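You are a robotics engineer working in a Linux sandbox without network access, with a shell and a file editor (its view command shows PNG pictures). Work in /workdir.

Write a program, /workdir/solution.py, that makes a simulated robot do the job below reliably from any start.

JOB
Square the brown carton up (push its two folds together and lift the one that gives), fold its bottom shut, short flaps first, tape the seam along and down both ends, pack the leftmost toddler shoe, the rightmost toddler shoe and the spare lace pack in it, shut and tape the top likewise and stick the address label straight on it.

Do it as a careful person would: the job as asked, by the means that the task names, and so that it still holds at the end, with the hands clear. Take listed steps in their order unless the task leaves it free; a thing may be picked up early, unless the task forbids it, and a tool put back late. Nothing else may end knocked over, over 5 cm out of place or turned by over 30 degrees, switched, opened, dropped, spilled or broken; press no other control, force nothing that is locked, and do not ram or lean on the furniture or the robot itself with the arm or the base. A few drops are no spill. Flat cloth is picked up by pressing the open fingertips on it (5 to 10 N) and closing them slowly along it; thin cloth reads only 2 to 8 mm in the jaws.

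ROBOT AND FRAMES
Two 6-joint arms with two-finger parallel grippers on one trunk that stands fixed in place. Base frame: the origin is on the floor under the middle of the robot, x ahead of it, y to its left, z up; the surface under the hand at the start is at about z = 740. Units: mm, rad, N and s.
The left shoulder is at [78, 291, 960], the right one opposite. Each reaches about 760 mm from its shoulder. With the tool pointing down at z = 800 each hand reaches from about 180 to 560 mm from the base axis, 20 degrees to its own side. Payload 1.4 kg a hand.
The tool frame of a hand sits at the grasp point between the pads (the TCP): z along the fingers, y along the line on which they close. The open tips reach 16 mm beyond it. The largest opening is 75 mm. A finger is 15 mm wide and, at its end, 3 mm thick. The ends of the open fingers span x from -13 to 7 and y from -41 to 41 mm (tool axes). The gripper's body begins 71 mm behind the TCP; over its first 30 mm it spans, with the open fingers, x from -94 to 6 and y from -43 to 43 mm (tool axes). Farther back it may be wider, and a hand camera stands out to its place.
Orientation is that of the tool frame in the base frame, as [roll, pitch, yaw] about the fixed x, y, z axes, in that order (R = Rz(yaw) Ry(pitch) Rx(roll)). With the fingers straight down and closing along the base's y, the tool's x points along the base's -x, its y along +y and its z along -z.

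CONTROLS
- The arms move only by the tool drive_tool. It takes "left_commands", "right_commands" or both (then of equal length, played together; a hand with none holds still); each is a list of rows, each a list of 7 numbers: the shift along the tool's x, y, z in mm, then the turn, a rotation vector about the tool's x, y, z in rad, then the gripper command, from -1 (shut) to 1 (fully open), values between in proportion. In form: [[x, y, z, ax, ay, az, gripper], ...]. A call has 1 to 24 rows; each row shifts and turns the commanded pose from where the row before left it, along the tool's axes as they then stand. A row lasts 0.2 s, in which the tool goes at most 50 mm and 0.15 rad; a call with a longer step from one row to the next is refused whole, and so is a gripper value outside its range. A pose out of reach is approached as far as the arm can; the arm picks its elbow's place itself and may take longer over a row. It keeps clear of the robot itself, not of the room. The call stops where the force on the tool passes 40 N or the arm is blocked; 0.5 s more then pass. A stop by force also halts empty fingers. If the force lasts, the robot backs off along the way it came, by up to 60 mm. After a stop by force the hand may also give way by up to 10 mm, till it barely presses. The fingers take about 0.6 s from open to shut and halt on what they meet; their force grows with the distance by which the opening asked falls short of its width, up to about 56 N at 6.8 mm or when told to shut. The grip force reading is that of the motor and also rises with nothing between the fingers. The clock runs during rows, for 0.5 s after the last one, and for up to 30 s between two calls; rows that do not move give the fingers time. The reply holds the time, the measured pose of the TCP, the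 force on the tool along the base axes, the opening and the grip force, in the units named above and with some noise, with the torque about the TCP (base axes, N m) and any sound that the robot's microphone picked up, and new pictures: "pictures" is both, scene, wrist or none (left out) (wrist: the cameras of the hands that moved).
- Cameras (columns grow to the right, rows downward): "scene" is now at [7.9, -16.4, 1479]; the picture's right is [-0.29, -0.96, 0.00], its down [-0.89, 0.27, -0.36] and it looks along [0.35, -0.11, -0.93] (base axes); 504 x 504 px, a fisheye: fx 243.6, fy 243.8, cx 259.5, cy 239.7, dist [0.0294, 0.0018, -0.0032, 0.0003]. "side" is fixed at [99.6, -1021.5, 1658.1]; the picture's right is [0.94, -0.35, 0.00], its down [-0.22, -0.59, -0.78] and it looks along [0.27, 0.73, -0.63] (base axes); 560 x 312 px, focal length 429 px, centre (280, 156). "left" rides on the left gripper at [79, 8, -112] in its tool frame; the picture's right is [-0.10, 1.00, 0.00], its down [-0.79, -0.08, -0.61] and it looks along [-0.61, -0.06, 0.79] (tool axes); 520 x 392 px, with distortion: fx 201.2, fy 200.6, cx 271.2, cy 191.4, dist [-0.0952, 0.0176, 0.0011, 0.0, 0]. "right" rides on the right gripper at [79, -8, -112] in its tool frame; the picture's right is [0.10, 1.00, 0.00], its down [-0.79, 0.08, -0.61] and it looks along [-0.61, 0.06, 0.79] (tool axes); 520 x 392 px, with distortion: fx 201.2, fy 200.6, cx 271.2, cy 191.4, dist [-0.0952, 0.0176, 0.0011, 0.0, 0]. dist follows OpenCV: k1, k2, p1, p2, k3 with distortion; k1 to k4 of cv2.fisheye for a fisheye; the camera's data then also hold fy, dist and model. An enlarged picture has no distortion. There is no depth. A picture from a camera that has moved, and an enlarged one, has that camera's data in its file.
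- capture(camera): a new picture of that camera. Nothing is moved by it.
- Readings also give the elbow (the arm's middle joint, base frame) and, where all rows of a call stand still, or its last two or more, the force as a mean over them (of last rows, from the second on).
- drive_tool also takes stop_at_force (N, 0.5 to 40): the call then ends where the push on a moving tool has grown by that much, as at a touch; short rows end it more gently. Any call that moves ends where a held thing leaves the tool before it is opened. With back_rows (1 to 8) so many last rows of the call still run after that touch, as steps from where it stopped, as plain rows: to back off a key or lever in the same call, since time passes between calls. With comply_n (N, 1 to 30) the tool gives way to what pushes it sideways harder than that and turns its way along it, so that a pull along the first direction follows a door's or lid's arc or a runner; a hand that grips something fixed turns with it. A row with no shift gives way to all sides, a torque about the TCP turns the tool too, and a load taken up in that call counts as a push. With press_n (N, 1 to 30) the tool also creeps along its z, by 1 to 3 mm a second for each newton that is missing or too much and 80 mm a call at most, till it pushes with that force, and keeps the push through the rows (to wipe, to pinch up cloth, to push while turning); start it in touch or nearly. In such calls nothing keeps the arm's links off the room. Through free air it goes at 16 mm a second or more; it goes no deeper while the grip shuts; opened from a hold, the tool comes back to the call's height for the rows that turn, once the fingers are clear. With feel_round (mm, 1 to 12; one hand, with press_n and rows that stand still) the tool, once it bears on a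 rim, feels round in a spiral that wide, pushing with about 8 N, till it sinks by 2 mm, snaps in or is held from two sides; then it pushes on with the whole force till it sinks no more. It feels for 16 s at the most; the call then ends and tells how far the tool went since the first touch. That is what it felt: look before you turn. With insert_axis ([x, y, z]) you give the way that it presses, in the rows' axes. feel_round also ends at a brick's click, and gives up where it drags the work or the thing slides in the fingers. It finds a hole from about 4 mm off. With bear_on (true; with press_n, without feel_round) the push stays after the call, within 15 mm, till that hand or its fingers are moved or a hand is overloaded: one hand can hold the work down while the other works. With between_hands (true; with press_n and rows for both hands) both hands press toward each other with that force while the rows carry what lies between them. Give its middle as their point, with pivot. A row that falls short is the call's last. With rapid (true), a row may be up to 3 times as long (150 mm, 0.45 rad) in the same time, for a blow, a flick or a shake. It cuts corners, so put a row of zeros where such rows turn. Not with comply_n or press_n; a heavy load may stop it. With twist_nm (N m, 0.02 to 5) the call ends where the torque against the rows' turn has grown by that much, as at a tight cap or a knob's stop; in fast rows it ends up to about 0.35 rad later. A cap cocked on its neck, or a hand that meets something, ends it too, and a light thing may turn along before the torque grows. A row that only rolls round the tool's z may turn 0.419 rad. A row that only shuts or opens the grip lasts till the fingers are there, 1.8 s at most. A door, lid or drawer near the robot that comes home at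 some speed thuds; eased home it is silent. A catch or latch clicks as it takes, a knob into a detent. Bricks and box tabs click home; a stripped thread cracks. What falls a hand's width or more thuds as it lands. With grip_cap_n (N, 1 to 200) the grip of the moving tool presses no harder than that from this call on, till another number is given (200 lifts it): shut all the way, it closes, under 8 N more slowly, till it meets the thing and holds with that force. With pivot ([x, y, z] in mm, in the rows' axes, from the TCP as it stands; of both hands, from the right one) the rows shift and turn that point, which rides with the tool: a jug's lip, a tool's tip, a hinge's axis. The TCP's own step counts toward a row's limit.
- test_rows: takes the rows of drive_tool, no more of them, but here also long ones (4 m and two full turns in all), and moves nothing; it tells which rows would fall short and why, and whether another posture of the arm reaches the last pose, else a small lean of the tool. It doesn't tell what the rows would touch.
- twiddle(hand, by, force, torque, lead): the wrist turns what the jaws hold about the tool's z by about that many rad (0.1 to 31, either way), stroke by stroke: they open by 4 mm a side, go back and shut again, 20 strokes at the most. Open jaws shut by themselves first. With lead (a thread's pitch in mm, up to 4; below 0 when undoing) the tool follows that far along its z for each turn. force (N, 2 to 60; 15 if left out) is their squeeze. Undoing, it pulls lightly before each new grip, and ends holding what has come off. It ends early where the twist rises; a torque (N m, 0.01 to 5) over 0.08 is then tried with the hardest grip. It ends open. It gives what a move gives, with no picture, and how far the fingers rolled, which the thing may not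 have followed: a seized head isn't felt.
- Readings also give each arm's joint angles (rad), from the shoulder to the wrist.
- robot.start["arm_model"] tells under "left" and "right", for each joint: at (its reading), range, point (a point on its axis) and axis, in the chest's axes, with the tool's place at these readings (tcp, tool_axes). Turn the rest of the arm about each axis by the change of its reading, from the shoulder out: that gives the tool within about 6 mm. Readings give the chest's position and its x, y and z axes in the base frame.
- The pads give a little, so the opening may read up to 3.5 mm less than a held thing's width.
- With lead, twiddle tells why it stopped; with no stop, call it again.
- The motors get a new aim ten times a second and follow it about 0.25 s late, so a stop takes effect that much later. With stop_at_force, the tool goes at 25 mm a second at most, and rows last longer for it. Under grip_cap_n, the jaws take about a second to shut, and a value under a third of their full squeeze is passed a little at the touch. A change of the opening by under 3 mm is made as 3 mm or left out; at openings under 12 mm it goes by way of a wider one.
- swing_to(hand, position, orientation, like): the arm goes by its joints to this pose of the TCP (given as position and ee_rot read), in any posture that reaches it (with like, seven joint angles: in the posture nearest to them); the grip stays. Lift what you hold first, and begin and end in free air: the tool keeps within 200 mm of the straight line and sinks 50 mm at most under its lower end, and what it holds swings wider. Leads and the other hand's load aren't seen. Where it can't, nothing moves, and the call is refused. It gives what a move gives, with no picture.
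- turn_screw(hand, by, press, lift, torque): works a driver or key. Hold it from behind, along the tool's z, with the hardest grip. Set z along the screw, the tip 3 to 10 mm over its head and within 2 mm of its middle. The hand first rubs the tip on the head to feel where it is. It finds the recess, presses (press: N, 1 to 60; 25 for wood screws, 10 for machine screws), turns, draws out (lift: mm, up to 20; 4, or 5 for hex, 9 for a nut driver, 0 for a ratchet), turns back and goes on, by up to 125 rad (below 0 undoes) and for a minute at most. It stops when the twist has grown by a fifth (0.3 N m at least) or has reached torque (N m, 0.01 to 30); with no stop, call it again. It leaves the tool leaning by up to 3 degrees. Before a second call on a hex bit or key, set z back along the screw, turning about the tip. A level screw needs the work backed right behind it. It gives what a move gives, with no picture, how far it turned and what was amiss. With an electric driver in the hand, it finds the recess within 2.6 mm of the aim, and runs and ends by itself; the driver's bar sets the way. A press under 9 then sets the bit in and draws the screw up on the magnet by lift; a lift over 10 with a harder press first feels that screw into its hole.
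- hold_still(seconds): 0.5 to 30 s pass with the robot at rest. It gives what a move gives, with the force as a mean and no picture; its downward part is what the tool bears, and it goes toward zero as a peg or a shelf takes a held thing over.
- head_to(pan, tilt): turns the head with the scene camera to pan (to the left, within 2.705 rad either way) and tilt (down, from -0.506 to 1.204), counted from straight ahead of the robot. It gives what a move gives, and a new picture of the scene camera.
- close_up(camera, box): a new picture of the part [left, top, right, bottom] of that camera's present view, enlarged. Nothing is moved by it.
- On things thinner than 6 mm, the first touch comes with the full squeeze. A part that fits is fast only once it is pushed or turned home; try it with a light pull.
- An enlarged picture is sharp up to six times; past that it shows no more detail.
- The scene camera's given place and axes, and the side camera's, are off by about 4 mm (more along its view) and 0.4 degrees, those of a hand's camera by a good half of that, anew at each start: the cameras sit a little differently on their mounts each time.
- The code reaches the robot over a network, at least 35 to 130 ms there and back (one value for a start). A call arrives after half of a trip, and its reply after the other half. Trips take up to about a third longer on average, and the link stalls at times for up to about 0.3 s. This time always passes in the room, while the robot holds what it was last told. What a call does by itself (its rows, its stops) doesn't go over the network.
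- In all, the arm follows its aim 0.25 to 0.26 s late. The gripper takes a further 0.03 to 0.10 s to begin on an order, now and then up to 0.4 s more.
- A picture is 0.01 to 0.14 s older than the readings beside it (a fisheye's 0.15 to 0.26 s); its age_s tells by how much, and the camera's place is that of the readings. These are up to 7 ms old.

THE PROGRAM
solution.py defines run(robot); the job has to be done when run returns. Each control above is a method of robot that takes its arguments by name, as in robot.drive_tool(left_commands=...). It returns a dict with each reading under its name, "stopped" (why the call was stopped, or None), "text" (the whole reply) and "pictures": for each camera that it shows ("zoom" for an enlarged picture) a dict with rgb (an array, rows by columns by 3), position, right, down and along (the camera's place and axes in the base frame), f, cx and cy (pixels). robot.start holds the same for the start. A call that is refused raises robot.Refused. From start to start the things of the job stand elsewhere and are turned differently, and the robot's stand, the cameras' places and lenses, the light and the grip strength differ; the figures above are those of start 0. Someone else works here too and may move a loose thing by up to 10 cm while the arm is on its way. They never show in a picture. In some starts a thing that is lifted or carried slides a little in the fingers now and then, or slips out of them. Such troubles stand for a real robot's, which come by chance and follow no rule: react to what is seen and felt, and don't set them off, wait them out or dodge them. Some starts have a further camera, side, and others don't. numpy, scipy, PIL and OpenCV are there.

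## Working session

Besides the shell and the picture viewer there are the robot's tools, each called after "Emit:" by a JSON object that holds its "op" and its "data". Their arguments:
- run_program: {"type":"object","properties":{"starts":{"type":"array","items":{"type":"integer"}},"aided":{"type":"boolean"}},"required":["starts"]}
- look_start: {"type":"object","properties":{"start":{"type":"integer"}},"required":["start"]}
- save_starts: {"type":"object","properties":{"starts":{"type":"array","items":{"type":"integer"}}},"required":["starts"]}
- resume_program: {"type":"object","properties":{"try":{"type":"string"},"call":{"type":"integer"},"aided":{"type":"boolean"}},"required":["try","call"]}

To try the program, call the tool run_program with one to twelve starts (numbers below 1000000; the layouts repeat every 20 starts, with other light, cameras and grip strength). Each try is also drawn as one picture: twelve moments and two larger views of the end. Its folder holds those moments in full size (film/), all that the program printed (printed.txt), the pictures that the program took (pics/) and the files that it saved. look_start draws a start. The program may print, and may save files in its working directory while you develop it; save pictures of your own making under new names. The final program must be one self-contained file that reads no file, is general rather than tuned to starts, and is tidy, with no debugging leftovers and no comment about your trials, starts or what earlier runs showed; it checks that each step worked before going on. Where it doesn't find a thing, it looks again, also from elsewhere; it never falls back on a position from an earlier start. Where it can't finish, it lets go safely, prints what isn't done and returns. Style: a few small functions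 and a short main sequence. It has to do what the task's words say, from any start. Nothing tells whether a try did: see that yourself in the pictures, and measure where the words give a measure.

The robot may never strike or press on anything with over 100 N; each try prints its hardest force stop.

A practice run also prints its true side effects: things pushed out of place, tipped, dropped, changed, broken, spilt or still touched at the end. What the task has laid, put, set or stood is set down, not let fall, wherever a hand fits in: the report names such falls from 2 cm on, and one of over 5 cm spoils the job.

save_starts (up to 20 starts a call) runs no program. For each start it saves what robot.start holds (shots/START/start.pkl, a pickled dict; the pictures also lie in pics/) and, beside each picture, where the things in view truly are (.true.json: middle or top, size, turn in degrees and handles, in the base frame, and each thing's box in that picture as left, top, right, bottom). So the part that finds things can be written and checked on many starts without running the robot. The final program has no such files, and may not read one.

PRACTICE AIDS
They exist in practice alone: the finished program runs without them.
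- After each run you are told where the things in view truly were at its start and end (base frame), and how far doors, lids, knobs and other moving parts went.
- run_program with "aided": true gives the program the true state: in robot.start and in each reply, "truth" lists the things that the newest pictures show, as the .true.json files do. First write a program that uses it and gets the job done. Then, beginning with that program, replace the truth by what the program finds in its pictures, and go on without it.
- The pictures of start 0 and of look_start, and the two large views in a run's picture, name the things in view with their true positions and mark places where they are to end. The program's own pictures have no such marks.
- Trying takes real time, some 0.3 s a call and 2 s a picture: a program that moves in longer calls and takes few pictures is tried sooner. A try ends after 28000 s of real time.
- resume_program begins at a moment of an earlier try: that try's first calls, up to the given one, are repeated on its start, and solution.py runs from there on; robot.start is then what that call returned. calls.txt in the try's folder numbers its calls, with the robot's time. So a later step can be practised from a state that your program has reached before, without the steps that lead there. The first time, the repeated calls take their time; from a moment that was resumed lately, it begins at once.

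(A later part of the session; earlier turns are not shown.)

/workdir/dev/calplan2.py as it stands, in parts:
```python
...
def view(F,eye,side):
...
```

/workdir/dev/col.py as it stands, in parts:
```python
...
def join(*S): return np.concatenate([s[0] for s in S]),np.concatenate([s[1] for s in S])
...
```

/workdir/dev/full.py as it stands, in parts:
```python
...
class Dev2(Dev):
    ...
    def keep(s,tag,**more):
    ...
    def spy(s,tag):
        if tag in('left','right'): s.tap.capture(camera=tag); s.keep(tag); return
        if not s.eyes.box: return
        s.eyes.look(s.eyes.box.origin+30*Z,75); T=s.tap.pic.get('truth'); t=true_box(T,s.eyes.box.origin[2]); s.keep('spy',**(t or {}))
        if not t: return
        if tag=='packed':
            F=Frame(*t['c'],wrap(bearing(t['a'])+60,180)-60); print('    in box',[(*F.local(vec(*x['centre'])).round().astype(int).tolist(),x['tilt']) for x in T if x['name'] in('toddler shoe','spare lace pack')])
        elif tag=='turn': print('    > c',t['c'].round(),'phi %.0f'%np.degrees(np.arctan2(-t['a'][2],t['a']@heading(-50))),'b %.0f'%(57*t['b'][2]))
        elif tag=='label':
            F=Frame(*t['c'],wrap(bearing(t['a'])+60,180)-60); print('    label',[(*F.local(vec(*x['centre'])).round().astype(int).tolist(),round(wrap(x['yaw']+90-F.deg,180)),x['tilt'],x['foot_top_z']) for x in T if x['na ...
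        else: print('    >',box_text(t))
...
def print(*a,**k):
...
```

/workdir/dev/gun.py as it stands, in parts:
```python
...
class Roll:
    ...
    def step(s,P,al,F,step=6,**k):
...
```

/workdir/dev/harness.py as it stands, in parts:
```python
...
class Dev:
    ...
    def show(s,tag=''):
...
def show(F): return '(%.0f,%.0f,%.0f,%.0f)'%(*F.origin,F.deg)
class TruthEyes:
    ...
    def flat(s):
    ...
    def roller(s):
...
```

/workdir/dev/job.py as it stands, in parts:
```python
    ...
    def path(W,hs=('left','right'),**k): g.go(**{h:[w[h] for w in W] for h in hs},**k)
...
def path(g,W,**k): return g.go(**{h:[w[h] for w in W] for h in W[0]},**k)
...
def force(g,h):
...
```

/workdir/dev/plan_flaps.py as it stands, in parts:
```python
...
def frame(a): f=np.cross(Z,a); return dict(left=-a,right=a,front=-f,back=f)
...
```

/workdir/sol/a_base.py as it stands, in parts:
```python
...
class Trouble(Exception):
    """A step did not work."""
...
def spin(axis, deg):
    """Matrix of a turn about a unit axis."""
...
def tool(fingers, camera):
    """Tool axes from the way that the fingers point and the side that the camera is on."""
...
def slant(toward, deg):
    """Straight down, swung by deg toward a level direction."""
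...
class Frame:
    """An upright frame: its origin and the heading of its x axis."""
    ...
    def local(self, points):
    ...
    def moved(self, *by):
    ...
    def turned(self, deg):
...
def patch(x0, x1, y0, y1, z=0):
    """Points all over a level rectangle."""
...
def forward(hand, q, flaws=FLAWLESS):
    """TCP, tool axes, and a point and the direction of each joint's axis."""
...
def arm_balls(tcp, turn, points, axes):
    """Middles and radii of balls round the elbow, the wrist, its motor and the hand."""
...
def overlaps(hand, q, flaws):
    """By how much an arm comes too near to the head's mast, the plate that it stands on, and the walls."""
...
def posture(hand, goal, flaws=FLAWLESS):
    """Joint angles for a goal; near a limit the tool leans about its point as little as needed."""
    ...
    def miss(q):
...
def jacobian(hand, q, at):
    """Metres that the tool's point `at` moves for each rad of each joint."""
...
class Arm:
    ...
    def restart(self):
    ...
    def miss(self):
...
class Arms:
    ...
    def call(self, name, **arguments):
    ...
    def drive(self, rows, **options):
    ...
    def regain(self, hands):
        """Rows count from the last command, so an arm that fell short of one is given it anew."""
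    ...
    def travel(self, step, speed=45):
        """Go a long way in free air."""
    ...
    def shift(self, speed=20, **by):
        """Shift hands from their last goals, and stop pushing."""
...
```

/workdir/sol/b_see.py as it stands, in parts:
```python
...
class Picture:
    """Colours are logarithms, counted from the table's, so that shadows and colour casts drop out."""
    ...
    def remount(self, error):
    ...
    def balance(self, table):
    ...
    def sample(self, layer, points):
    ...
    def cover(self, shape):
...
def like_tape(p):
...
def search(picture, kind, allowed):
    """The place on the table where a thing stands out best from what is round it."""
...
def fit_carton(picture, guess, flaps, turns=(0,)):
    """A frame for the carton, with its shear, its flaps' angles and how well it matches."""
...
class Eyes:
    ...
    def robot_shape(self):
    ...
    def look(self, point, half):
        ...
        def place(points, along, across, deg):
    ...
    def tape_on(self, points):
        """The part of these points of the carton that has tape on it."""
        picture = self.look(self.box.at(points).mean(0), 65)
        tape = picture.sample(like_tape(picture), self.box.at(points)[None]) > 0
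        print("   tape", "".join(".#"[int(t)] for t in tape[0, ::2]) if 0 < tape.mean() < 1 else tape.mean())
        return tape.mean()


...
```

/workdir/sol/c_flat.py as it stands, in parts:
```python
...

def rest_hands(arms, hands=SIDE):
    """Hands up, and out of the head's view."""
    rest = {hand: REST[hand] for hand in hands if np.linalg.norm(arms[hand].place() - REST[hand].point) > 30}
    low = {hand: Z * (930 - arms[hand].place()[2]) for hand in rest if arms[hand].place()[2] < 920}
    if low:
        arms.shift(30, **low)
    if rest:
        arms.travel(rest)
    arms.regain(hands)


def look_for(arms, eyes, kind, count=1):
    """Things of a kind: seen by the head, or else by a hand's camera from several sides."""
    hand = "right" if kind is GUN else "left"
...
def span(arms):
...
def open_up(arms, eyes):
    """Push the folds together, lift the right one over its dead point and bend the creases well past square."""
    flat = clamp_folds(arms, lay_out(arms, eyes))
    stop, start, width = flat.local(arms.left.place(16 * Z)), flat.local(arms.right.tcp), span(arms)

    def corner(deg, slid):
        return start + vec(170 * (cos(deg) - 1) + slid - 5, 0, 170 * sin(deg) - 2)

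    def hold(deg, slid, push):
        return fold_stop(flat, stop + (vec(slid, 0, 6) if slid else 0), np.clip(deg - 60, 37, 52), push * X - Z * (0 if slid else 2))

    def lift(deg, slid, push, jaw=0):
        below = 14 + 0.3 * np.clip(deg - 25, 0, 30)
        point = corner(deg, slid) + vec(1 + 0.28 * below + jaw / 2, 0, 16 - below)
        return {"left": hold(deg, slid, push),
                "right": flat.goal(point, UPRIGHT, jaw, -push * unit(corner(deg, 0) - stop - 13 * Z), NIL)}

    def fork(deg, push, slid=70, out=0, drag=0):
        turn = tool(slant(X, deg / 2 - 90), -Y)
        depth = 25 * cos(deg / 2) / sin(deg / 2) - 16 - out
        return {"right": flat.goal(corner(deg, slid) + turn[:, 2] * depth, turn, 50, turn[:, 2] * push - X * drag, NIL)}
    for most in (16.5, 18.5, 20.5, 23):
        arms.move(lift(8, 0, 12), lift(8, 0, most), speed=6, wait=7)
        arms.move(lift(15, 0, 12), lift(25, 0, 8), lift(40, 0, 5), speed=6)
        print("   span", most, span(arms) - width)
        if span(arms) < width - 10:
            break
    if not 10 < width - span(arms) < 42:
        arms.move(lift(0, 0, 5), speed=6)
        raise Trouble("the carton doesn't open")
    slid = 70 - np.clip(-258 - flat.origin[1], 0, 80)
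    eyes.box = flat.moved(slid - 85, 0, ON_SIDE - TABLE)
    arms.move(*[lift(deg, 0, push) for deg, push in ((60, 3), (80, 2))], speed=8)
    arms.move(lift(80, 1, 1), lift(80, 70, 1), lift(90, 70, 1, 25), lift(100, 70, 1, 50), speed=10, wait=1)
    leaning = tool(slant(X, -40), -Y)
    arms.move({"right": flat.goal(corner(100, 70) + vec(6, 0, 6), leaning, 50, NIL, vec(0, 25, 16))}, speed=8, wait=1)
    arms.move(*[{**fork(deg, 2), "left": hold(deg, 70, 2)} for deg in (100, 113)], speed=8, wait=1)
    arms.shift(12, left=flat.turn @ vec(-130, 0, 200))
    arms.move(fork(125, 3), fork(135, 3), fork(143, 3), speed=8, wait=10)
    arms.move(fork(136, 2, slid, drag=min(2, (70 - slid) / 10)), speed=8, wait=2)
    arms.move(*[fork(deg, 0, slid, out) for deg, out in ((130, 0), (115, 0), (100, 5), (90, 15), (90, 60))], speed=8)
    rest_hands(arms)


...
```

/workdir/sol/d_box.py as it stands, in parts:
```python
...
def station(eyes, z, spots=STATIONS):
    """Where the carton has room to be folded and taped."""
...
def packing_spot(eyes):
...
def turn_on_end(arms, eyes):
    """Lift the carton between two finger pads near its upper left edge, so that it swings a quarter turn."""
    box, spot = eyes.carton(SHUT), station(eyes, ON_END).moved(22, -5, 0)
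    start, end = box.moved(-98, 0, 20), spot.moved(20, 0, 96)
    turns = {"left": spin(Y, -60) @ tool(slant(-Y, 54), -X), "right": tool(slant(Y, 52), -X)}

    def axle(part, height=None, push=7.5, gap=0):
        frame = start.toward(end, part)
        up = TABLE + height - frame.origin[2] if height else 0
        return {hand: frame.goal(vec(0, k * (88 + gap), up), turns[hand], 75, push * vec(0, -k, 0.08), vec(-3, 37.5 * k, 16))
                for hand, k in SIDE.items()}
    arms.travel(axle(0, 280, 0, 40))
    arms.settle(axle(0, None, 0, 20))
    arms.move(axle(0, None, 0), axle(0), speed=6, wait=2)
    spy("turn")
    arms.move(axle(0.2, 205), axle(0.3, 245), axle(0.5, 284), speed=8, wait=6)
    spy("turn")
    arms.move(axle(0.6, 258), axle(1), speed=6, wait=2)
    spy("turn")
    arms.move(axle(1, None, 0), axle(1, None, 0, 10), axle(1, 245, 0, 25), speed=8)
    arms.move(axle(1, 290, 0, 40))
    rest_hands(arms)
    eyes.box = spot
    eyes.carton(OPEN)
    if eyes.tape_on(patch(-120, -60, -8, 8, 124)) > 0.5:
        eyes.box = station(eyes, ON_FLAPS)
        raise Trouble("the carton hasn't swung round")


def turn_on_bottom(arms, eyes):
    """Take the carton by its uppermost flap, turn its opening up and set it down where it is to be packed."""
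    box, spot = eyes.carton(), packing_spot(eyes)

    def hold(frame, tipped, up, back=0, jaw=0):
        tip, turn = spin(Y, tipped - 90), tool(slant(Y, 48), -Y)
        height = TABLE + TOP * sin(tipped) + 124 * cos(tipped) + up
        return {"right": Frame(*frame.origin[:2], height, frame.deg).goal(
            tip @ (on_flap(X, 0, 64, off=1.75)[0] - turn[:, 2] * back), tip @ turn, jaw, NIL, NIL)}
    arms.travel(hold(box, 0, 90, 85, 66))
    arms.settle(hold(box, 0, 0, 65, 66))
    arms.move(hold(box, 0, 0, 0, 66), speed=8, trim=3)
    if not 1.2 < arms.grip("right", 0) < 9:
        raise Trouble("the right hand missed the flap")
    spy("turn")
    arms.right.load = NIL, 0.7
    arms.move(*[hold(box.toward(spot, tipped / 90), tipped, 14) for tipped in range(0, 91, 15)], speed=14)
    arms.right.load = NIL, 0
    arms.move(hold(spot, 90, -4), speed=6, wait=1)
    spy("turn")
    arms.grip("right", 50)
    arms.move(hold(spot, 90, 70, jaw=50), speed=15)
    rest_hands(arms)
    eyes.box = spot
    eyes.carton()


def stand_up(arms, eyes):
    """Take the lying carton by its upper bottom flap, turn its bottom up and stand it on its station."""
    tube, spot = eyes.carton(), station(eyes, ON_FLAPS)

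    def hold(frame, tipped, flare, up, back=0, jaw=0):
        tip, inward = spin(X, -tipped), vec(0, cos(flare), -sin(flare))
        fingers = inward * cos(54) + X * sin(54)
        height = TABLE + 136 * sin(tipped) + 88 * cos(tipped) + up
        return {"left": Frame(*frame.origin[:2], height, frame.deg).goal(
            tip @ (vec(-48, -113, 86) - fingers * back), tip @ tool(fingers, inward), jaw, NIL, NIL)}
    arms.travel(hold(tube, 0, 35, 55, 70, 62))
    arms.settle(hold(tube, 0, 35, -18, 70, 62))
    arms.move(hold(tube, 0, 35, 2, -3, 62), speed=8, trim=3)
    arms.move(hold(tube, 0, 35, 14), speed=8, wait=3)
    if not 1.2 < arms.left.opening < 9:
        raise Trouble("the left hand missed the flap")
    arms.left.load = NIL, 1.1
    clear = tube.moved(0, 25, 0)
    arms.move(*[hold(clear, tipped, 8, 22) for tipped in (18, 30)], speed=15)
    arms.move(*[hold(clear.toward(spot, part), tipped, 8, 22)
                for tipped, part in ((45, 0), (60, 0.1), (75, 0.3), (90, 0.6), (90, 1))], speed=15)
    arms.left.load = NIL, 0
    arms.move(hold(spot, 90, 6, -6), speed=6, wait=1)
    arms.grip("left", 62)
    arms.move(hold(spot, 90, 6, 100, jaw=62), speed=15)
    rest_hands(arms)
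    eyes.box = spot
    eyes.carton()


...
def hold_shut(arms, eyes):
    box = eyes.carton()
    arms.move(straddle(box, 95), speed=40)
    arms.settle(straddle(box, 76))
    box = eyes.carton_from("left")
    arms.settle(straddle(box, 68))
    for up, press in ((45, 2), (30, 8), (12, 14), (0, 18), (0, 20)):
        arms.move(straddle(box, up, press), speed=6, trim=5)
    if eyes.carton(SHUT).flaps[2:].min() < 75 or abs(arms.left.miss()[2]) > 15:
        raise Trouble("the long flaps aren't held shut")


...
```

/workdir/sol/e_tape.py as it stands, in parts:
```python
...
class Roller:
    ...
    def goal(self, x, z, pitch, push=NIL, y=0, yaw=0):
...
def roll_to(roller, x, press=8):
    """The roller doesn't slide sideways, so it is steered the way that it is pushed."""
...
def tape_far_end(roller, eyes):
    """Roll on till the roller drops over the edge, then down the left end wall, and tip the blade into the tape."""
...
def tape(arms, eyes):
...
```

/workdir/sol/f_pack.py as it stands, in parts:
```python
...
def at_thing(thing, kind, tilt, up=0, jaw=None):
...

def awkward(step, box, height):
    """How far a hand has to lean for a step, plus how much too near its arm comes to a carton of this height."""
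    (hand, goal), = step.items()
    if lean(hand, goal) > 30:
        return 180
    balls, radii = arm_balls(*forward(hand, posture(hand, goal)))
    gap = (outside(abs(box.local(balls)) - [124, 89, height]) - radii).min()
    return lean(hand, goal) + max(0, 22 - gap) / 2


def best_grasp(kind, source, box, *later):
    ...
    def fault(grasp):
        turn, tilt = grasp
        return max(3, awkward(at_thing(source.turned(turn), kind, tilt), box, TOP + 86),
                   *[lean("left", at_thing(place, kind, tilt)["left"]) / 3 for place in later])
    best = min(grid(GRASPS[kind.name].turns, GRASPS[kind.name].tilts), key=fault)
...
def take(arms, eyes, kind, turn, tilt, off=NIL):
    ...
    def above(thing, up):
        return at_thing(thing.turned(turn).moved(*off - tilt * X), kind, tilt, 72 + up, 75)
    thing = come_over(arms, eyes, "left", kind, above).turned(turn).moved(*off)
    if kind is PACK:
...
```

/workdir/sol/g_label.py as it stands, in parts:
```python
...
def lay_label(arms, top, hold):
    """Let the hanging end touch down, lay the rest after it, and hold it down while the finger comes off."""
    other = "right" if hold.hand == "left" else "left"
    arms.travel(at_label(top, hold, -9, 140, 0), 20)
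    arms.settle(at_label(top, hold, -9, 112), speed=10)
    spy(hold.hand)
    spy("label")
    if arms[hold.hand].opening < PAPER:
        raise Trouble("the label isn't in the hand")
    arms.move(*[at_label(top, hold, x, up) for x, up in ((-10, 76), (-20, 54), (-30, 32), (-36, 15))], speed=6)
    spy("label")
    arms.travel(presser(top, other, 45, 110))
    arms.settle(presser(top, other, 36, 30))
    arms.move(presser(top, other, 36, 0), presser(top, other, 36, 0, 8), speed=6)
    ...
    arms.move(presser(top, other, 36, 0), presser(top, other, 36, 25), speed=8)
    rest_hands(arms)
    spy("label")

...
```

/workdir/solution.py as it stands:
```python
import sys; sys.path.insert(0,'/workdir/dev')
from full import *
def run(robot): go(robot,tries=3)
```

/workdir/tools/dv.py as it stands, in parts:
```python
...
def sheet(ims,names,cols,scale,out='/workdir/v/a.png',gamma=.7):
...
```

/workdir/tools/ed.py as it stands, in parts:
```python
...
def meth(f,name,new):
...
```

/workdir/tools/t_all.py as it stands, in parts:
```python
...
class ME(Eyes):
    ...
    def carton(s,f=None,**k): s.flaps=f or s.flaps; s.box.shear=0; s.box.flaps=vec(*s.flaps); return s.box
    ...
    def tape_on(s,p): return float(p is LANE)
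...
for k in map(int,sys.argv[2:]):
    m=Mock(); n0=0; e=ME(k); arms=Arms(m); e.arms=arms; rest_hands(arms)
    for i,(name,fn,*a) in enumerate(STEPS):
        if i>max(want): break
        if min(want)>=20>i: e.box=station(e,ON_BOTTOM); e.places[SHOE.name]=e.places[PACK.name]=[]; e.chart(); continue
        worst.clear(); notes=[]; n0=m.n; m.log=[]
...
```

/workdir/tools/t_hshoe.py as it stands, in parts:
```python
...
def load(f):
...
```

```bash
cd /workdir && grep -h "out of reach" runs/*/log.txt runs/*/printed.txt 2>/dev/null | sed 's/.*as the arm can: //; s/[0-9.]\+/N/g' | cut -c1-140 | sort | uniq -c | sort -rn | head -12; grep "out of reach" runs/104_*/log.txt | grep -v "start193\|start184.*body" | sed 's/runs.104_start//; s/.log.txt//; s/out of reach, approached as far as the arm can//' | cut -c1-120 | while read l; do s=${l%%:*}; n=$(echo $l | awk '{print $3}'); echo "$l | $(sed -n "$((n-1)),$((n+1))p" runs/104_start$s/calls.txt | awk '{printf "%s ",$2}')"; done
```

```text
     38 row N (row N: the arm would meet the robot's body; short by N mm and N rad)
     19 row N (row N: the arm would meet the other arm; short by N mm and N rad)']
     10 row N (row N: joint N at its end (N is at the shoulder); short by N mm and N rad)
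      7 row N (row N: the arm can't take that pose from this posture; short by N mm and N rad)
      7 row N (row N: joint N at its end (N is at the shoulder); short by N mm and N rad) the l
      6 row N (row N: joint N at its end (N is at the shoulder); short by N mm and N rad)']
      5 row N (row N: the arm would meet the robot's body; short by N mm and N rad)"]
      3 row N (row N: the arm would meet the other arm; short by N mm and N rad)
      1 row N (row N: the arm would meet the other arm; short by N mm and N rad)', 'heard: snap']
      1 row N (row N: the arm would meet the other arm; short by N mm and N rad) the left for
      1 row N (row N: the arm would meet the other arm; short by N mm and N rad) stops so f
      1 row N (row N: the arm would meet the other arm; short by N mm and N rad) heard: sna
181:   ! 94 left hand : row 1 (row 1: the arm can't take that pose from this posture; short by 0.0 mm and 0.07 rad) | 194.5 196.2 198.5 
184:   ! 327 left hand : row 1 (row 1: joint 3 at its end (1 is at the shoulder); short by 10.0 mm and 0.052 rad) | 592.1 593.1 595.0 
185:   ! 284 left hand : row 17 (row 17: the arm can't take that pose from this posture; short by 11.0 mm and 0.017 r | 515.0 519.4 520.2 
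187:   ! 53 left hand : row 14 (row 14: the arm would meet the robot's body; short by 6.0 mm and 0.0 rad) | 74.1 77.5 79.7 
187:   ! 63 left hand : row 14 (row 14: the arm would meet the robot's body; short by 6.0 mm and 0.0 rad) | 93.9 97.3 99.6 
187:   ! 551 left hand : row 8 (row 8: the arm would meet the robot's body; short by 3.0 mm and 0.052 rad) | 971.2 973.4 973.5 
189:   ! 409 left hand : row 1 (row 1: the arm is stretched; short by 0.0 mm and 0.052 rad) | 767.7 769.1 772.5 
191:   ! 500 left hand : row 11 (row 11: the arm would meet the robot's body; short by 3.0 mm and 0.052 rad) | 903.6 906.4 906.5 
195:   ! 82 left hand : row 1 (row 1: the arm can't take that pose from this posture; short by 0.0 mm and 0.052 rad) | 159.3 160.9 163.1 
```

```bash
cd /workdir && tools/e <<'E'
meth(A,'drive','''    def drive(self, rows, **options):
        """A row that falls short ends its call; if it is by little, the other rows are sent again."""
        self.heard, done, short = "", 0, 0
        while done < len(next(iter(rows.values()))):
            commands = {f"{hand}_commands": np.array(r[done:done + 24]).tolist() for hand, r in rows.items()}
            reply = self.call("drive_tool", pictures="none", **commands, **options)
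            self.heard += reply["text"].partition("heard:")[2]
            last = re.search(r"\\(row (\\d+):.*?short by ([\\d.]+) mm", reply["text"])
            done, short = (done + int(last[1]), short + 3 + float(last[2])) if last else (done + 24, short)
            if reply["stopped"] or last:
                self.astray |= rows.keys()
            if reply["stopped"] or short > 18:
                for hand in rows:
                    self[hand].restart()
                raise Trouble(reply["stopped"] or "an arm fell short")
''')
meth(A,'regain','''    def regain(self, hands):
        """Rows count from the last command, so where that isn't known exactly it is given anew."""
        for hand in sorted(self.astray.intersection(hands)):
            tcp, turn = forward(hand, self[hand].told)[:2]
            with suppress(Trouble):
                self.call("swing_to", hand=hand, position=tcp.tolist(), like=list(self[hand].joints),
                          orientation=Rotation.from_matrix(turn).as_euler("xyz").tolist())
                self.astray.remove(hand)
''')
sub(A,'''zip(*lines.values())], speed=speed)
''','''zip(*lines.values())], speed=speed)
        self.regain(step)
''')
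sub(A,'''self.heard, self.astray = "", set()''','''self.heard, self.astray = "", set(SIDE)''')
sub(A,'''            if all(np.linalg.norm(self[hand].miss()) < within for hand in step):
                break
''','''            miss = max(np.linalg.norm(self[hand].miss()) for hand in step)
            if miss < within:
                break
        if miss > 22:
            raise Trouble("something is in the way of a hand")
''')
E
cat > /tmp/t10.py <<'E'
import sys; sys.path.insert(0,'/workdir/dev')
from mock import *
np.set_printoptions(precision=2)
for run,ck,step in(('193','3s',stand_up),('198','3s',stand_up),('194','3s',stand_up)):
    f=open(glob.glob('/workdir/runs/104_start%s/ck_%s*'%(run,ck))[0],'rb'); pickle.load(f); n,L,R,E,v=pickle.load(f); WALLS[:]=[E['corner']]
    tube=E['box']; print(run,show(tube),L.flaws.round())
    def hold(frame, tipped, flare, up, back=0, jaw=0):
        tip, inward = spin(X, -tipped), vec(0, cos(flare), -sin(flare))
        fingers = inward * cos(54) + X * sin(54)
        height = TABLE + 136 * sin(tipped) + 88 * cos(tipped) + up
        return Frame(*frame.origin[:2], height, frame.deg).goal(tip @ (vec(-48, -113, 86) - fingers * back), tip @ tool(fingers, inward), jaw, NIL, NIL)
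    for a in((55,70),(-18,70),(2,-3)):
        g=hold(tube,0,35,*a); q=posture('left',g,L.flaws); t,r,P,_=forward('left',q)
        print('  ',q,overlaps('left',q,L.flaws).round(),'elbow..wrist',P[2:5].round().tolist(),'motor',arm_balls(t,r,P,_)[0][3].round(),'mast',np.hypot(*(np.r_[np.linspace(*P[2:4],5),P[4:5]][:,:2]+[35,0]).T).min().round())
E
python3 /tmp/t10.py
```

```text
lint done
193 (317,-73,828,-92) [ -0.   2.   0.   1.   1.  -2.   8. -12.  13.   2.  -1.]
   [ 1.84 -0.25  2.99 -1.16  2.69 -1.08] [0. 0. 2.] elbow..wrist [[72.0, 343.0, 1216.0], [32.0, 198.0, 1014.0], [12.0, 127.0, 1013.0]] motor [  12.  126. 1083.] mast 135.0
   [ 1.76 -0.24  2.99 -0.75  2.46 -0.74] [0. 0. 1.] elbow..wrist [[68.0, 342.0, 1216.0], [40.0, 196.0, 1013.0], [27.0, 129.0, 982.0]] motor [  22.  101. 1046.] mast 144.0
   [ 1.41 -0.11  2.91 -0.94  1.86 -0.89] [0. 0. 0.] elbow..wrist [[59.0, 308.0, 1222.0], [81.0, 172.0, 1012.0], [93.0, 102.0, 990.0]] motor [  96.   82. 1058.] mast 164.0
198 (312,-70,828,-93) [ -1.   1.   0.   0.   1.  -0.   6. -10.  13.   1.  -0.]
   [ 1.74 -0.61  2.7   0.05  2.42 -0.69] [0. 0. 2.] elbow..wrist [[82.0, 429.0, 1177.0], [41.0, 190.0, 1106.0], [30.0, 129.0, 1066.0]] motor [  24.   91. 1125.] mast 144.0
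   [ 1.58 -0.6   2.99 -0.35  2.04 -0.79] [0. 0. 0.] elbow..wrist [[61.0, 429.0, 1178.0], [59.0, 218.0, 1040.0], [59.0, 152.0, 1006.0]] motor [  59.  120. 1069.] mast 179.0
   [ 1.41 -0.1   2.92 -0.93  1.85 -0.93] [0. 0. 0.] elbow..wrist [[59.0, 307.0, 1223.0], [81.0, 174.0, 1010.0], [92.0, 104.0, 987.0]] motor [  95.   83. 1054.] mast 164.0
194 (325,-115,828,-94) [  0.   1.   0.   3.   3.   3.  13. -11.  11.   1.  -1.]
   [ 1.64 -0.38  2.95 -0.97  2.21 -1.09] [0. 0. 1.] elbow..wrist [[65.0, 377.0, 1205.0], [53.0, 195.0, 1031.0], [48.0, 122.0, 1028.0]] motor [  47.  119. 1099.] mast 147.0
   [ 1.49 -0.29  2.99 -0.85  1.89 -0.94] [0. 0. 0.] elbow..wrist [[56.0, 355.0, 1213.0], [68.0, 196.0, 1017.0], [73.0, 125.0, 997.0]] motor [  75.  106. 1065.] mast 166.0
   [ 1.38  0.03  2.76 -0.96  1.79 -0.98] [0. 0. 0.] elbow..wrist [[65.0, 271.0, 1224.0], [92.0, 134.0, 1014.0], [105.0, 64.0, 994.0]] motor [ 108.   46. 1062.] mast 154.0
```

```bash
cd /workdir && tools/e <<'E'
fn(C,'rest_hands','''def rest_hands(arms, hands=SIDE):
    """Hands up, and out of the head's view."""
    for _ in range(4):
        rest = {hand: REST[hand] for hand in hands if np.linalg.norm(arms[hand].place() - REST[hand].point) > 30}
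        low = {hand: Z * (930 - arms[hand].place()[2]) for hand in rest if arms[hand].place()[2] < 920}
        if not rest:
            return arms.regain(hands)
        with suppress(Trouble):
            if low:
                arms.shift(30, **low)
            arms.travel(rest)
    raise Trouble("the hands don't come clear")
''')
sub(C,'''    slid = 70 - np.clip(-258 - flat.origin[1], 0, 80)
    eyes.box = flat.moved(slid - 85, 0, ON_SIDE - TABLE)
''','''    eyes.box = flat.moved(last - 85, 0, ON_SIDE - TABLE)
''')
sub(C,'''flat.local(arms.right.tcp), span(arms)
''','''flat.local(arms.right.tcp), span(arms)
    last = np.interp(flat.origin[1], [-338, -258, -150, -70], [-10, 70, 70, 150])      # how far the left fold is slid along
    aside = max(last, 70)
''')
sub(C,'def fork(deg, push, slid=70,','def fork(deg, push, slid=aside,')
sub(C,'lift(80, 70, 1), lift(90, 70, 1, 25), lift(100, 70, 1, 50)','lift(80, aside, 1), lift(90, aside, 1, 25), lift(100, aside, 1, 50)')
sub(C,'corner(100, 70)','corner(100, aside)')
sub(C,'hold(deg, 70, 2)','hold(deg, aside, 2)')
sub(C,'fork(136, 2, slid, drag=min(2, (70 - slid) / 10))','fork(136, 2, last, drag=min(2, (aside - last) / 10))')
sub(C,'fork(deg, 0, slid, out)','fork(deg, 0, last, out)')
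sub(P,'''def awkward(''','''def over_thing(thing, kind, tilt, up=0):
    return at_thing(thing.moved(-tilt, 0, 0), kind, tilt, 72 + up, 75)


def awkward(''')
sub(P,'''        return max(3, awkward(at_thing(source.turned(turn), kind, tilt), box, TOP + 86),
''','''        return max(3, *[awkward(step(source.turned(turn), kind, tilt), box, TOP + 86) for step in (over_thing, at_thing)],
''')
sub(P,'''        return at_thing(thing.turned(turn).moved(*off - tilt * X), kind, tilt, 72 + up, 75)
''','''        return over_thing(thing.turned(turn).moved(*off), kind, tilt, up)
''')
E
ls runs/104_start189/d_6[0-3]*right* | wc -l; python3 - <<'E'
import sys,glob,pickle; sys.path.insert(0,'/workdir/tools'); sys.path.insert(0,'/workdir/dev')
from dv import sheet
from harness import *
fs=sorted(glob.glob('/workdir/runs/104_start189/d_6[0-3]*right*'))[:5]+['/workdir/runs/103_start172/d_676_right.pkl']
D=[pickle.load(open(f,'rb')) for f in fs]
sheet([d['pic']['rgb'][70:250,170:370] for d in D],[f[-20:] for f in fs],6,1.25)
for d in D: print([(t['centre'],t['yaw'],t['tilt']) for t in d['truth'] if t['name'] in('address label','label feeder')],(d['arms']['right'][0]+d['arms']['right'][1]@[-3,0,16]).round())
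E
```

```text
lint done
5
[([711.0, -232.0, 815.0], -180.0, 0), ([711.0, -258.0, 777.0], -180.0, 0)] [ 691. -180.  826.]
[([711.0, -231.0, 815.0], 180.0, 0), ([711.0, -257.0, 777.0], 180.0, 0)] [ 691. -187.  826.]
[([719.0, -231.0, 815.0], -180.0, 0), ([711.0, -257.0, 777.0], 179.0, 0)] [ 692. -194.  827.]
[([718.0, -231.0, 815.0], 180.0, 0), ([711.0, -257.0, 777.0], 179.0, 0)] [ 692. -190.  825.]
[([719.0, -231.0, 815.0], 180.0, 0), ([711.0, -257.0, 777.0], 179.0, 0)] [ 693. -196.  829.]
[([765.0, -127.0, 815.0], -135.0, 0), ([783.0, -145.0, 777.0], -135.0, 0)] [ 727. -103.  830.]
```

View /workdir/v/a.png

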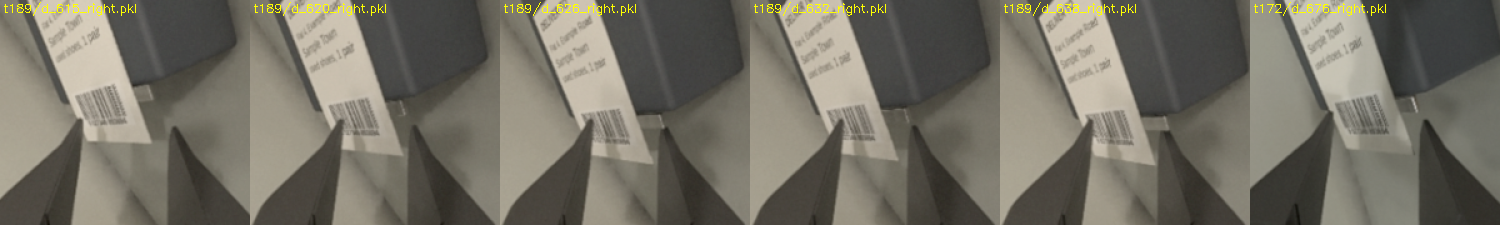

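```bash
cd /workdir && tools/e <<'E'
sub(G,'PINCH - 9 * sin(hold.skew)**2,','PINCH - 4 * sin(hold.skew)**2 + min(5 * eyes.failures, 10),')
sub(G,'if PAPER < opening < LIP:','if opening < LIP:')
sub(G,'x += 7 if opening < LIP else -5','x -= 5')
sub(G,'''    if arms[hold.hand].opening < PAPER:
        raise Trouble("the label isn't in the hand")
''','')
sub(G,'''PAPER, LIP = 0.15, 1.2      # the least that the jaws read on these''','''PAPER, LIP = 0.25, 1.2      # jaws that read more hold these''')
sub(B,'''        return (fit if match > 0.6 else meant)[1:3]''','''        if match < 0.3 and arm.opening < PAPER:
            raise Trouble("the label isn't in the hand")
        return (fit if match > 0.6 else meant)[1:3]''')
E
for r in 181 187 185; do echo "--- $r"; grep -v "^#" runs/104_start$r/log.txt | grep  "^== \(8\|9\|18\|19\)\|tape [.#01]\|Trouble\|near\|roller\|heard\|ERR" | cut -c1-130; done
```

```text
lint done
--- 181
   box (416,-170,876,-49) th73  ERR [7. 3.] 0
   box (432,-184,877,-48) th89 bb-9 lb23 ERR [6. 1.] 1 q1.00/0.79
== 8roll_flap: call 192 t385
   near [-0.  5.  0.] 0.88
   roller off 5 err 3 m0.68
   ! 278 heard: snap
   tape 1.0
== 9tape: call 294 t557
   box (456,-202,864,-135) th88 fb90 lb90 ERR [ 1. -0.] 84
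   tape 0.0
   box (456,-202,864,-135) th88 fb90 lb90 ERR [ 0. -0.] 85
   box (425,-168,792,-51) th88 bb90 fb90 lb90 rb90 ERR [7. 0.] -1
== 18roll_flap: call 487 t923
   near [ 5.  2. -2.] 0.87
   roller off -6 err 3 m0.69
   ! 563 heard: snap
   ! 578 heard: snap
   tape ....##########################################################################..........
Trouble: the tape doesn't cover the seam
   near [-2.  5. -2.] 0.87
   roller off 8 err 1 m0.64
   ! 641 heard: rip, snap, rip
   ! 677 heard: snap, rip
   ! 681 heard: snap, rip
   ! 683 heard: snap
   tape ....#############################################################################..###..
Trouble: the tape doesn't cover the seam
   near [-1.  3. -2.] 0.87
   roller off 6 err -1 m0.64
   ! 745 heard: snap, rip
   ! 786 heard: rip, snap, rip
   ! 790 heard: snap
   ! 792 heard: snap
   tape 1.0
== 19tape: call 807 t1483
--- 187
== 8roll_flap: call 200 t377
   box (435,-183,876,-49) th90  ERR [5. 4.] 3
   near [ 1. -3.  2.] 0.87
Trouble: the long flaps aren't held shut
   box (432,-179,876,-49) th90  ERR [5. 5.] 4
   near [ 1. -1.  2.] 0.88
Trouble: the long flaps aren't held shut
   box (428,-172,876,-50) th90  ERR [6. 5.] 4
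   near [-0. -3.  1.] 0.88
   roller off -5 err -1 m0.68
   ! 376 heard: snap
   tape 1.0
== 9tape: call 392 t684
   box (451,-203,864,-135) th88 fb90 lb91 ERR [1. 2.] 87
   tape 0.0
   box (451,-203,864,-135) th88 fb90 lb91 ERR [-0.  2.] 87
   box (395,-141,792,-48) th88  ERR [6. 1.] 0
== 18roll_flap: call 576 t1023
   near [ 5. -1. -2.] 0.87
   roller off -1 err -2 m0.68
   ! 623 heard: rip, snap, rip
   ! 668 heard: snap, rip
   ! 670 heard: snap
   tape ##############################################################################...##..###
Trouble: the tape doesn't cover the seam
   near [ 1. -0. -1.] 0.86
   roller off -1 err 1 m0.66
   ! 733 heard: snap, rip
   ! 776 heard: snap, rip
   ! 779 heard: snap
   tape ################################################################################..#...##
Trouble: the tape doesn't cover the seam
   near [ 2.  1. -1.] 0.86
   roller off -4 err -3 m0.66
   ! 842 heard: snap, rip
   ! 884 heard: snap, rip
   ! 887 heard: snap
   tape ##############################################################################.#..#.####
Trouble: the tape doesn't cover the seam
   near [ 3. -0. -2.] 0.86
   roller off -7 err -4 m0.66
   ! 950 heard: snap, rip
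   ! 993 heard: snap, rip
   ! 996 heard: snap
   tape ##############################################################################.##...####
== 19tape: call 1009 t1728
--- 185
== 8roll_flap: call 214 t415
   near [-2. -7.  2.] 0.86
   box (382,-254,876,-57) th88 bb90 fb90 lb97 rb91 ERR [-1.  6.] -0 q1.00/0.80
Trouble: the long flaps aren't held shut
   near [-3. -8.  4.] 0.87
   roller off -3 err -1 m0.70
   ! 353 heard: snap
   tape 1.0
== 9tape: call 371 t659
   box (394,-269,864,24) th88 bb90 fb89 lb94 rb90 ERR [2. 4.] -88
   tape 0.0
   box (394,-269,864,24) th88 bb90 fb89 lb94 rb90 ERR [6. 5.] -88
Trouble: the lace pack isn't where it was
== 18roll_flap: call 569 t1031
   near [ 8. -4.  1.] 0.87
   roller off -3 err -4 m0.68
   ! 649 heard: rip, snap, rip
   ! 650 heard: snap, rip, snap, rip
   ! 652 the left forearm leant on something, up to 6 N heard: snap
   tape 1.0
== 19tape: call 667 t1192
```

```bash
cd /workdir && python3 - <<'E'
import sys,glob,pickle; sys.path.insert(0,'/workdir/tools'); sys.path.insert(0,'/workdir/dev')
from dv import sheet
from harness import *
def after(r,n): return [f for f in sorted(glob.glob('/workdir/runs/104_start%d/d_*box.pkl'%r),key=lambda f:int(f.split('_')[-2])) if int(f.split('_')[-2])>n][0]
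fs=[after(181,578),after(181,683),after(187,670),after(187,996),after(185,652)]
I=[]
for f in fs:
    d=pickle.load(open(f,'rb')); I.append(d['pic']['rgb'][130:400,120:390])
sheet(I,[f[-20:] for f in fs],5,1.1)
E
grep -h "^#.*>" runs/104_start181/log.txt | awk '/ 165 95 92/{n++} n==2' | tail -22 | cut -c3-70 | tr -s ' ' | tr '\n' '|'
```

```text
 0 61 67 > 4 0 61 F -1.9 -4.0 -6.9 | -15 61 61 > -13 -2 60 F -1.8 -3.2 -8.5 rip | -30 60 55 > -28 0 59 F -2.1 -3.3 -7.8 rip | -45 59 49 > -41 -1 59 F -3.0 -4.0 -7.1 | -60 59 43 > -56 0 57 F -5.4 -4.0 -5.2 rip | -75 57 36 > -88 10 57 F -7.7 -4.0 -3.4 rip | -90 57 30 > -143 2 5 F -14.2 -4.0 20.4 | -104 5 24 > -211 30 -42 F -17.4 -4.0 30.0 snap | -221 -22 18 > -208 -12 -28 F -1.4 -3.4 2.0 | -211 -30 18 > -207 -2 -32 F -2.2 -4.0 3.1 | -207 -30 18 > -164 -20 -16 F -3.4 -4.0 4.1 | -164 -30 18 > -131 -21 -10 F 5.2 -0.5 0.3 | -131 -40 20 > -133 4 -34 F 6.0 -0.7 -1.3 rip | -133 -49 23 > -133 4 -43 F 5.4 -1.3 -2.7 rip | -133 -56 27 > -133 4 -44 F 7.1 -0.1 -6.5 | -133 -56 35 > -133 7 -44 F 5.7 0.4 -9.7 | -133 -56 41 > -133 7 -46 F 5.3 0.8 -12.3 | -133 -56 47 > -133 7 -47 F 4.5 -0.2 -13.2 | -133 -56 53 > -142 10 -51 F 4.5 -3.3 -11.4 | -142 -56 59 > -150 7 -52 F 5.3 -4.0 -11.0 | -150 -56 65 > -162 8 -52 F 5.1 -4.0 -7.7 | -187 -56 38 > -154 -6 -43 F -3.8 -4.0 -0.7 |
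```

View /workdir/v/a.png

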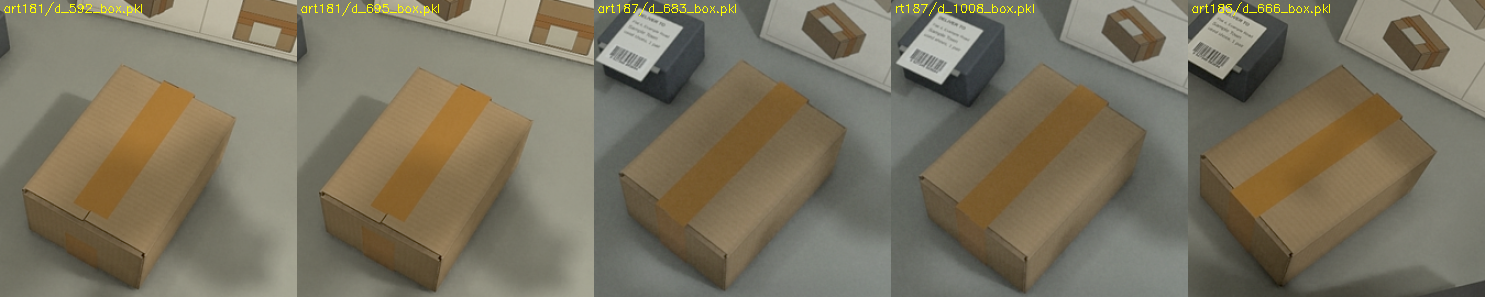

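```bash
cd /workdir && tools/e <<'E'
meth(A,'strain','''    def stiffness(self):
        """The force for each mm that the goal's point is held off it."""
        j = jacobian(self.hand, self.angles, self.goal.at)
        return np.linalg.inv(j / STIFFNESS @ j.T) / 1000

    def strain(self):
        """The force that the arm spends on top of the goal's push."""
        return self.trim + self.stiffness() @ self.miss()
''')
sub(T,'''        self.force = np.clip(push + self.arms.right.strain() @ self.box.turn, -ROLLER_FORCE, ROLLER_FORCE)
''','''        force = push + self.arms.right.strain() @ self.box.turn
        aside = self.arms.right.stiffness() @ self.box.turn[:, 1] @ self.box.turn
        self.force = np.clip(force - aside / aside[1] * (force[1] - np.clip(force[1], -5, 5)), -30, 30)
''')
sub(T,'''GUN_GRASP, ROLLER_FORCE = tool(slant(X, 5), X), vec(30, 4, 30)''','''GUN_GRASP = tool(slant(X, 5), X)''')
sub(T,'''the force that the last step lacked is added."""''','''the force that the last step lacked is added; sideways it gives way beyond 5 N."""''')
sub(T,'''def tape_far_end(roller, eyes):
    """Roll on till the roller drops over the edge, then down the left end wall, and tip the blade into the tape."""
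    top = roller.z
    for x in range(-104, -180, -7):
        roll_to(roller, x, 5.5)
        if roller.z < top - 10:
            break
''','''def tape_far_end(roller):
    """Roll on till the roller drops over the edge, then down the left end wall, and tip the blade into the tape."""
    for x in (*range(45, -91, -15), *range(-104, -180, -7)):
        if x >= -104:
            top = roller.z
        roll_to(roller, x, 8 if x > -100 else 5.5)
        if roller.z < top - 10:
            break
''')
sub(T,'''    for x in range(45, -91, -15):
        roll_to(roller, x)
    tape_far_end(roller, eyes)
''','''    tape_far_end(roller)
''')
E
cat > /tmp/t11.py <<'E'
import sys; sys.path.insert(0,'/workdir/dev')
from harness import *
num=lambda f:int(f.split('_')[-2])
for r in sorted(glob.glob('/workdir/runs/104_*')):
  for ck in('9tape','19tape'):
    if not os.path.exists(r+'/ck_%s.pkl'%ck): continue
    f=open(r+'/ck_%s.pkl'%ck,'rb'); pickle.load(f); n,L,R,E,v=pickle.load(f); box=E['box']
    d=pickle.load(open(r+'/d_%03d_box.pkl'%(n-1),'rb')); p=Picture(d['pic']); p.remount(E['errors']['scene']); p.balance(E['table'])
    w=lambda P:p.sample(p.warm,box.at(P)[None])[0]; g=w(LANE)-(w(LANE+50*Y)+w(LANE-50*Y))/2; h=w(LANE+45*Y)-w(LANE+70*Y)
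    print(r[-3:],'top %d wall %d/%d none %d'%(np.percentile(g[:-20],3),np.percentile(g[-20:],10),np.median(g[-20:]),np.percentile(abs(h),97)),end=' | ')
print()
for r,a,b in((187,200,320),(185,214,270),(198,180,260)):
    r='/workdir/runs/104_start%d'%r; f=open(r+'/ck_8roll_flap.pkl','rb'); pickle.load(f); n,L,R,E,v=pickle.load(f)
    for g in sorted(glob.glob(r+'/d_*box.pkl')):
        d=pickle.load(open(g,'rb'))
        if a<num(g)<b and d['arms']['left'][2]>65 and d['arms']['left'][0][1]<100:
            p=Picture(d['pic']); p.remount(E['errors']['scene']); p.balance(E['table'])
            e=Eyes.__new__(Eyes); e.arms=type('A',(),dict(left=L,right=R))
            for A,h in((L,'left'),(R,'right')): A.tcp,A.turn,_=d['arms'][h]; A.angles=d['ride'][h][0]
            p.hidden=p.cover(e.robot_shape())>0; B=fit_carton(p,E['box'],SHUT)
            print(g[-17:],B.flaps.round(),'z',(L.place(vec(4,0,16))[2]-B.origin[2]-TOP).round(),d.get('now'))
E
python3 /tmp/t11.py; grep -h "span\|doesn't open" runs/104_start{183,194}/log.txt | awk '{printf "%s:%d ",$2,$3}'; echo; for r in runs/104_*; do grep -h "span" $r/log.txt | tail -1 | awk '{printf "%s ",$2}'; done
```

```text
lint done
181 top 79 wall 52/54 none 3 | 181 top 75 wall 31/35 none 3 | 183 top 75 wall 58/60 none 2 | 183 top 76 wall 37/42 none 2 | 184 top 72 wall 52/55 none 4 | 185 top 78 wall 55/58 none 3 | 185 top 79 wall 28/32 none 3 | 187 top 73 wall 55/58 none 2 | 187 top 67 wall 27/28 none 5 | 189 top 63 wall 63/66 none 2 | 189 top 68 wall 54/56 none 2 | 191 top 64 wall 66/72 none 6 | 191 top 74 wall 56/65 none 5 | 194 top 75 wall 52/54 none 3 | 194 top 74 wall 44/47 none 2 | 195 top 73 wall 65/69 none 2 | 195 top 69 wall 51/54 none 2 | 198 top 71 wall 45/50 none 12 | 198 top 70 wall 33/42 none 3 | 199 top 73 wall 38/40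 none 4 | 199 top 74 wall 36/38 none 3 | 
187/d_226_box.pkl [90. 90. 98. 75.] z -6.0 {'bb': 90.4, 'bt': 1.9, 'fb': 90.0, 'ft': 1.0, 'lb': 92.5, 'lt': 1.1, 'rb': 92.4}
187/d_275_box.pkl [98. 96. 97. 68.] z -5.0 {'bb': 90.3, 'bt': 1.5, 'fb': 90.2, 'ft': 1.0, 'lb': 92.5, 'lt': 1.1, 'rb': 92.4}
185/d_246_box.pkl [92. 93. 94. 71.] z -3.0 {'bb': 90.3, 'bt': 0.8, 'fb': 90.1, 'ft': 1.4, 'lb': 97.0, 'lt': -0.1, 'rb': 90.9}
198/d_214_box.pkl [87. 89. 94. 98.] z -3.0 {'bb': 89.9, 'bt': 0.9, 'fb': 90.4, 'ft': 0.7, 'lb': 94.8, 'lt': 0.7, 'rb': 91.4}
16.5:-1 18.5:0 20.5:0 23:0 the:0 16.5:-23 16.5:-1 18.5:-1 20.5:-1 23:-1 the:0 16.5:-1 18.5:-1 20.5:-1 23:-1 the:0 16.5:-1 18.5:-1 20.5:-22 
16.5 16.5 16.5 16.5 16.5 16.5 16.5 18.5 20.5 16.5 16.5 18.5 
```

```bash
cd /workdir && tools/e <<'E'
sub(B,'''        tape = picture.sample(like_tape(picture), self.box.at(points)[None]) > 0
        print("   tape", "".join(".#"[int(t)] for t in tape[0, ::2]) if 0 < tape.mean() < 1 else tape.mean())
''','''        on, *beside = (picture.sample(picture.warm, self.box.at(points + y * Y)[None]) for y in (0, -50, 50))
        tape = on > np.mean(beside, axis=0) + 16
        print("   tape", "".join(".#"[int(t)] for t in tape[0, ::2]) if 0 < tape.mean() < 1 else tape.mean())
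''')
sub(D,'.flaps[2:].min() < 75','.flaps[2:].min() < 58')
sub(D,'''    if eyes.tape_on(patch(-120, -60, -8, 8, 124)) > 0.5:''','''    if eyes.tape_on(patch(-120, -60, -8, 8, 124)) > 0.7:''')
sub(D,'''    rest_hands(arms)
    eyes.box = spot
    eyes.carton()
''','''    eyes.box = spot
    rest_hands(arms)
    eyes.carton()
''')
sub(D,'''    box, spot = eyes.carton(), packing_spot(eyes)
''','''    box, spot = eyes.carton(), packing_spot(eyes)
    if box.origin[2] == ON_BOTTOM:
        return
''')
sub(D,'''    tube, spot = eyes.carton(), station(eyes, ON_FLAPS)
''','''    tube, spot = eyes.carton(), station(eyes, ON_FLAPS)
    if tube.origin[2] == ON_FLAPS:
        return
''')
sub(C,'''speed=6, wait=7)
''','''speed=6, wait=7)
        spy("flat")
''')
sub(C,'''        print("   span", most''','''        spy("flat")
        print("   span", most''')
sub('dev/full.py','''        if not s.eyes.box: return
''','''        if tag=='flat':
            F=s.eyes.places[FLAT.name][0]; s.eyes.look(F.origin,100); s.keep('fold'); T={t['name'][13:]:t for t in s.tap.pic.get('truth') or []}
            print('#fold',[(n[0],*F.local(vec(*T[n]['centre'])).round().tolist()[::2],T[n].get('now')) for n in('left wall','back wall') if n in T],*[F.local(s.arms[h].place(16*Z)).round() for h in SIDE],*[(s.arms[h].goal.push+s.arms[h].strain())@F.turn for h in SIDE]); return
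        if not s.eyes.box: return
''')
E
cat dev/mock.py | grep -n "swing_to\|def " | head -20
(timeout 550 python3 tools/t_all.py 3,4,14 10 13 18 3 14 > /tmp/a.txt 2>&1 &  NEAR=1 timeout 550 python3 tools/t_all.py 14 11 16 9 19 14 15 6 7 > /tmp/b.txt 2>&1; wait); cat /tmp/a.txt /tmp/b.txt | sed 's/  */ /g; s/\(stand_up\|lead\|wedge_square\|fold\|fold_right_flap\|steer\|hold_shut\|turn_on_[a-z]*\):[0-9]*-[a-z]*-[lr] -\?[0-9]*([-0-9.]*) //g' | cut -c1-260
```

```text
lint done
8:    def __init__(s):
10:    def reply(s):
14:    def head_to(s,**k): return s.reply()
15:    def drive_tool(s,pictures=None,**k):
23:def balls(h,p,R,o):
27:def balls(h,p,R,o):
29:def stiff():
32:def report(m,boxes=(),tag='',quiet=False):
34:    def low(k,v,n):
45:def gunballs(p,R):
47:def wedge(Sp,p):
50:def report(m,boxes=(),tag='',gun=False,box=None,lim=20):
52:    def low(k,v,n):
Traceback (most recent call last):
 File "/workdir/tools/t_all.py", line 79, in <module>
 m=Mock(); n0=0; e=ME(k); arms=Arms(m); e.arms=arms; rest_hands(arms)
 ~~~~~~~~~~^^^^^^
 File "/workdir/sol/c_flat.py", line 33, in rest_hands
 arms.travel(rest)
 ~~~~~~~~~~~^^^^^^
 File "/workdir/sol/a_base.py", line 357, in travel
 self.regain(step)
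 ~~~~~~~~~~~^^^^^^
 File "/workdir/sol/a_base.py", line 323, in regain
 self.call("swing_to", hand=hand, position=tcp.tolist(), like=list(self[hand].joints),
 ~~~~~~~~~^^^^^^^^^^^^^^^^^^^^^^^^^^^^^^^^^^^^^^^^^^^^^^^^^^^^^^^^^^^^^^^^^^^^^^^^^^^^
 File "/workdir/sol/a_base.py", line 294, in call
 reply = getattr(self.robot, name)(**arguments)
 ~~~~~~~^^^^^^^^^^^^^^^^^^
AttributeError: 'Mock' object has no attribute 'swing_to'
Traceback (most recent call last):
 File "/workdir/tools/t_all.py", line 79, in <module>
 m=Mock(); n0=0; e=ME(k); arms=Arms(m); e.arms=arms; rest_hands(arms)
 ~~~~~~~~~~^^^^^^
 File "/workdir/sol/c_flat.py", line 33, in rest_hands
 arms.travel(rest)
 ~~~~~~~~~~~^^^^^^
 File "/workdir/tools/t_all.py", line 67, in g
 i=len(m.log); r=f(s,step,*a,**k); fr=sys._getframe(1)
 ~^^^^^^^^^^^^^^^
 File "/workdir/sol/a_base.py", line 357, in travel
 self.regain(step)
 ~~~~~~~~~~~^^^^^^
 File "/workdir/sol/a_base.py", line 323, in regain
 self.call("swing_to", hand=hand, position=tcp.tolist(), like=list(self[hand].joints),
 ~~~~~~~~~^^^^^^^^^^^^^^^^^^^^^^^^^^^^^^^^^^^^^^^^^^^^^^^^^^^^^^^^^^^^^^^^^^^^^^^^^^^^
 File "/workdir/sol/a_base.py", line 294, in call
 reply = getattr(self.robot, name)(**arguments)
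 ~~~~~~~^^^^^^^^^^^^^^^^^^
AttributeError: 'Mock' object has no attribute 'swing_to'
```

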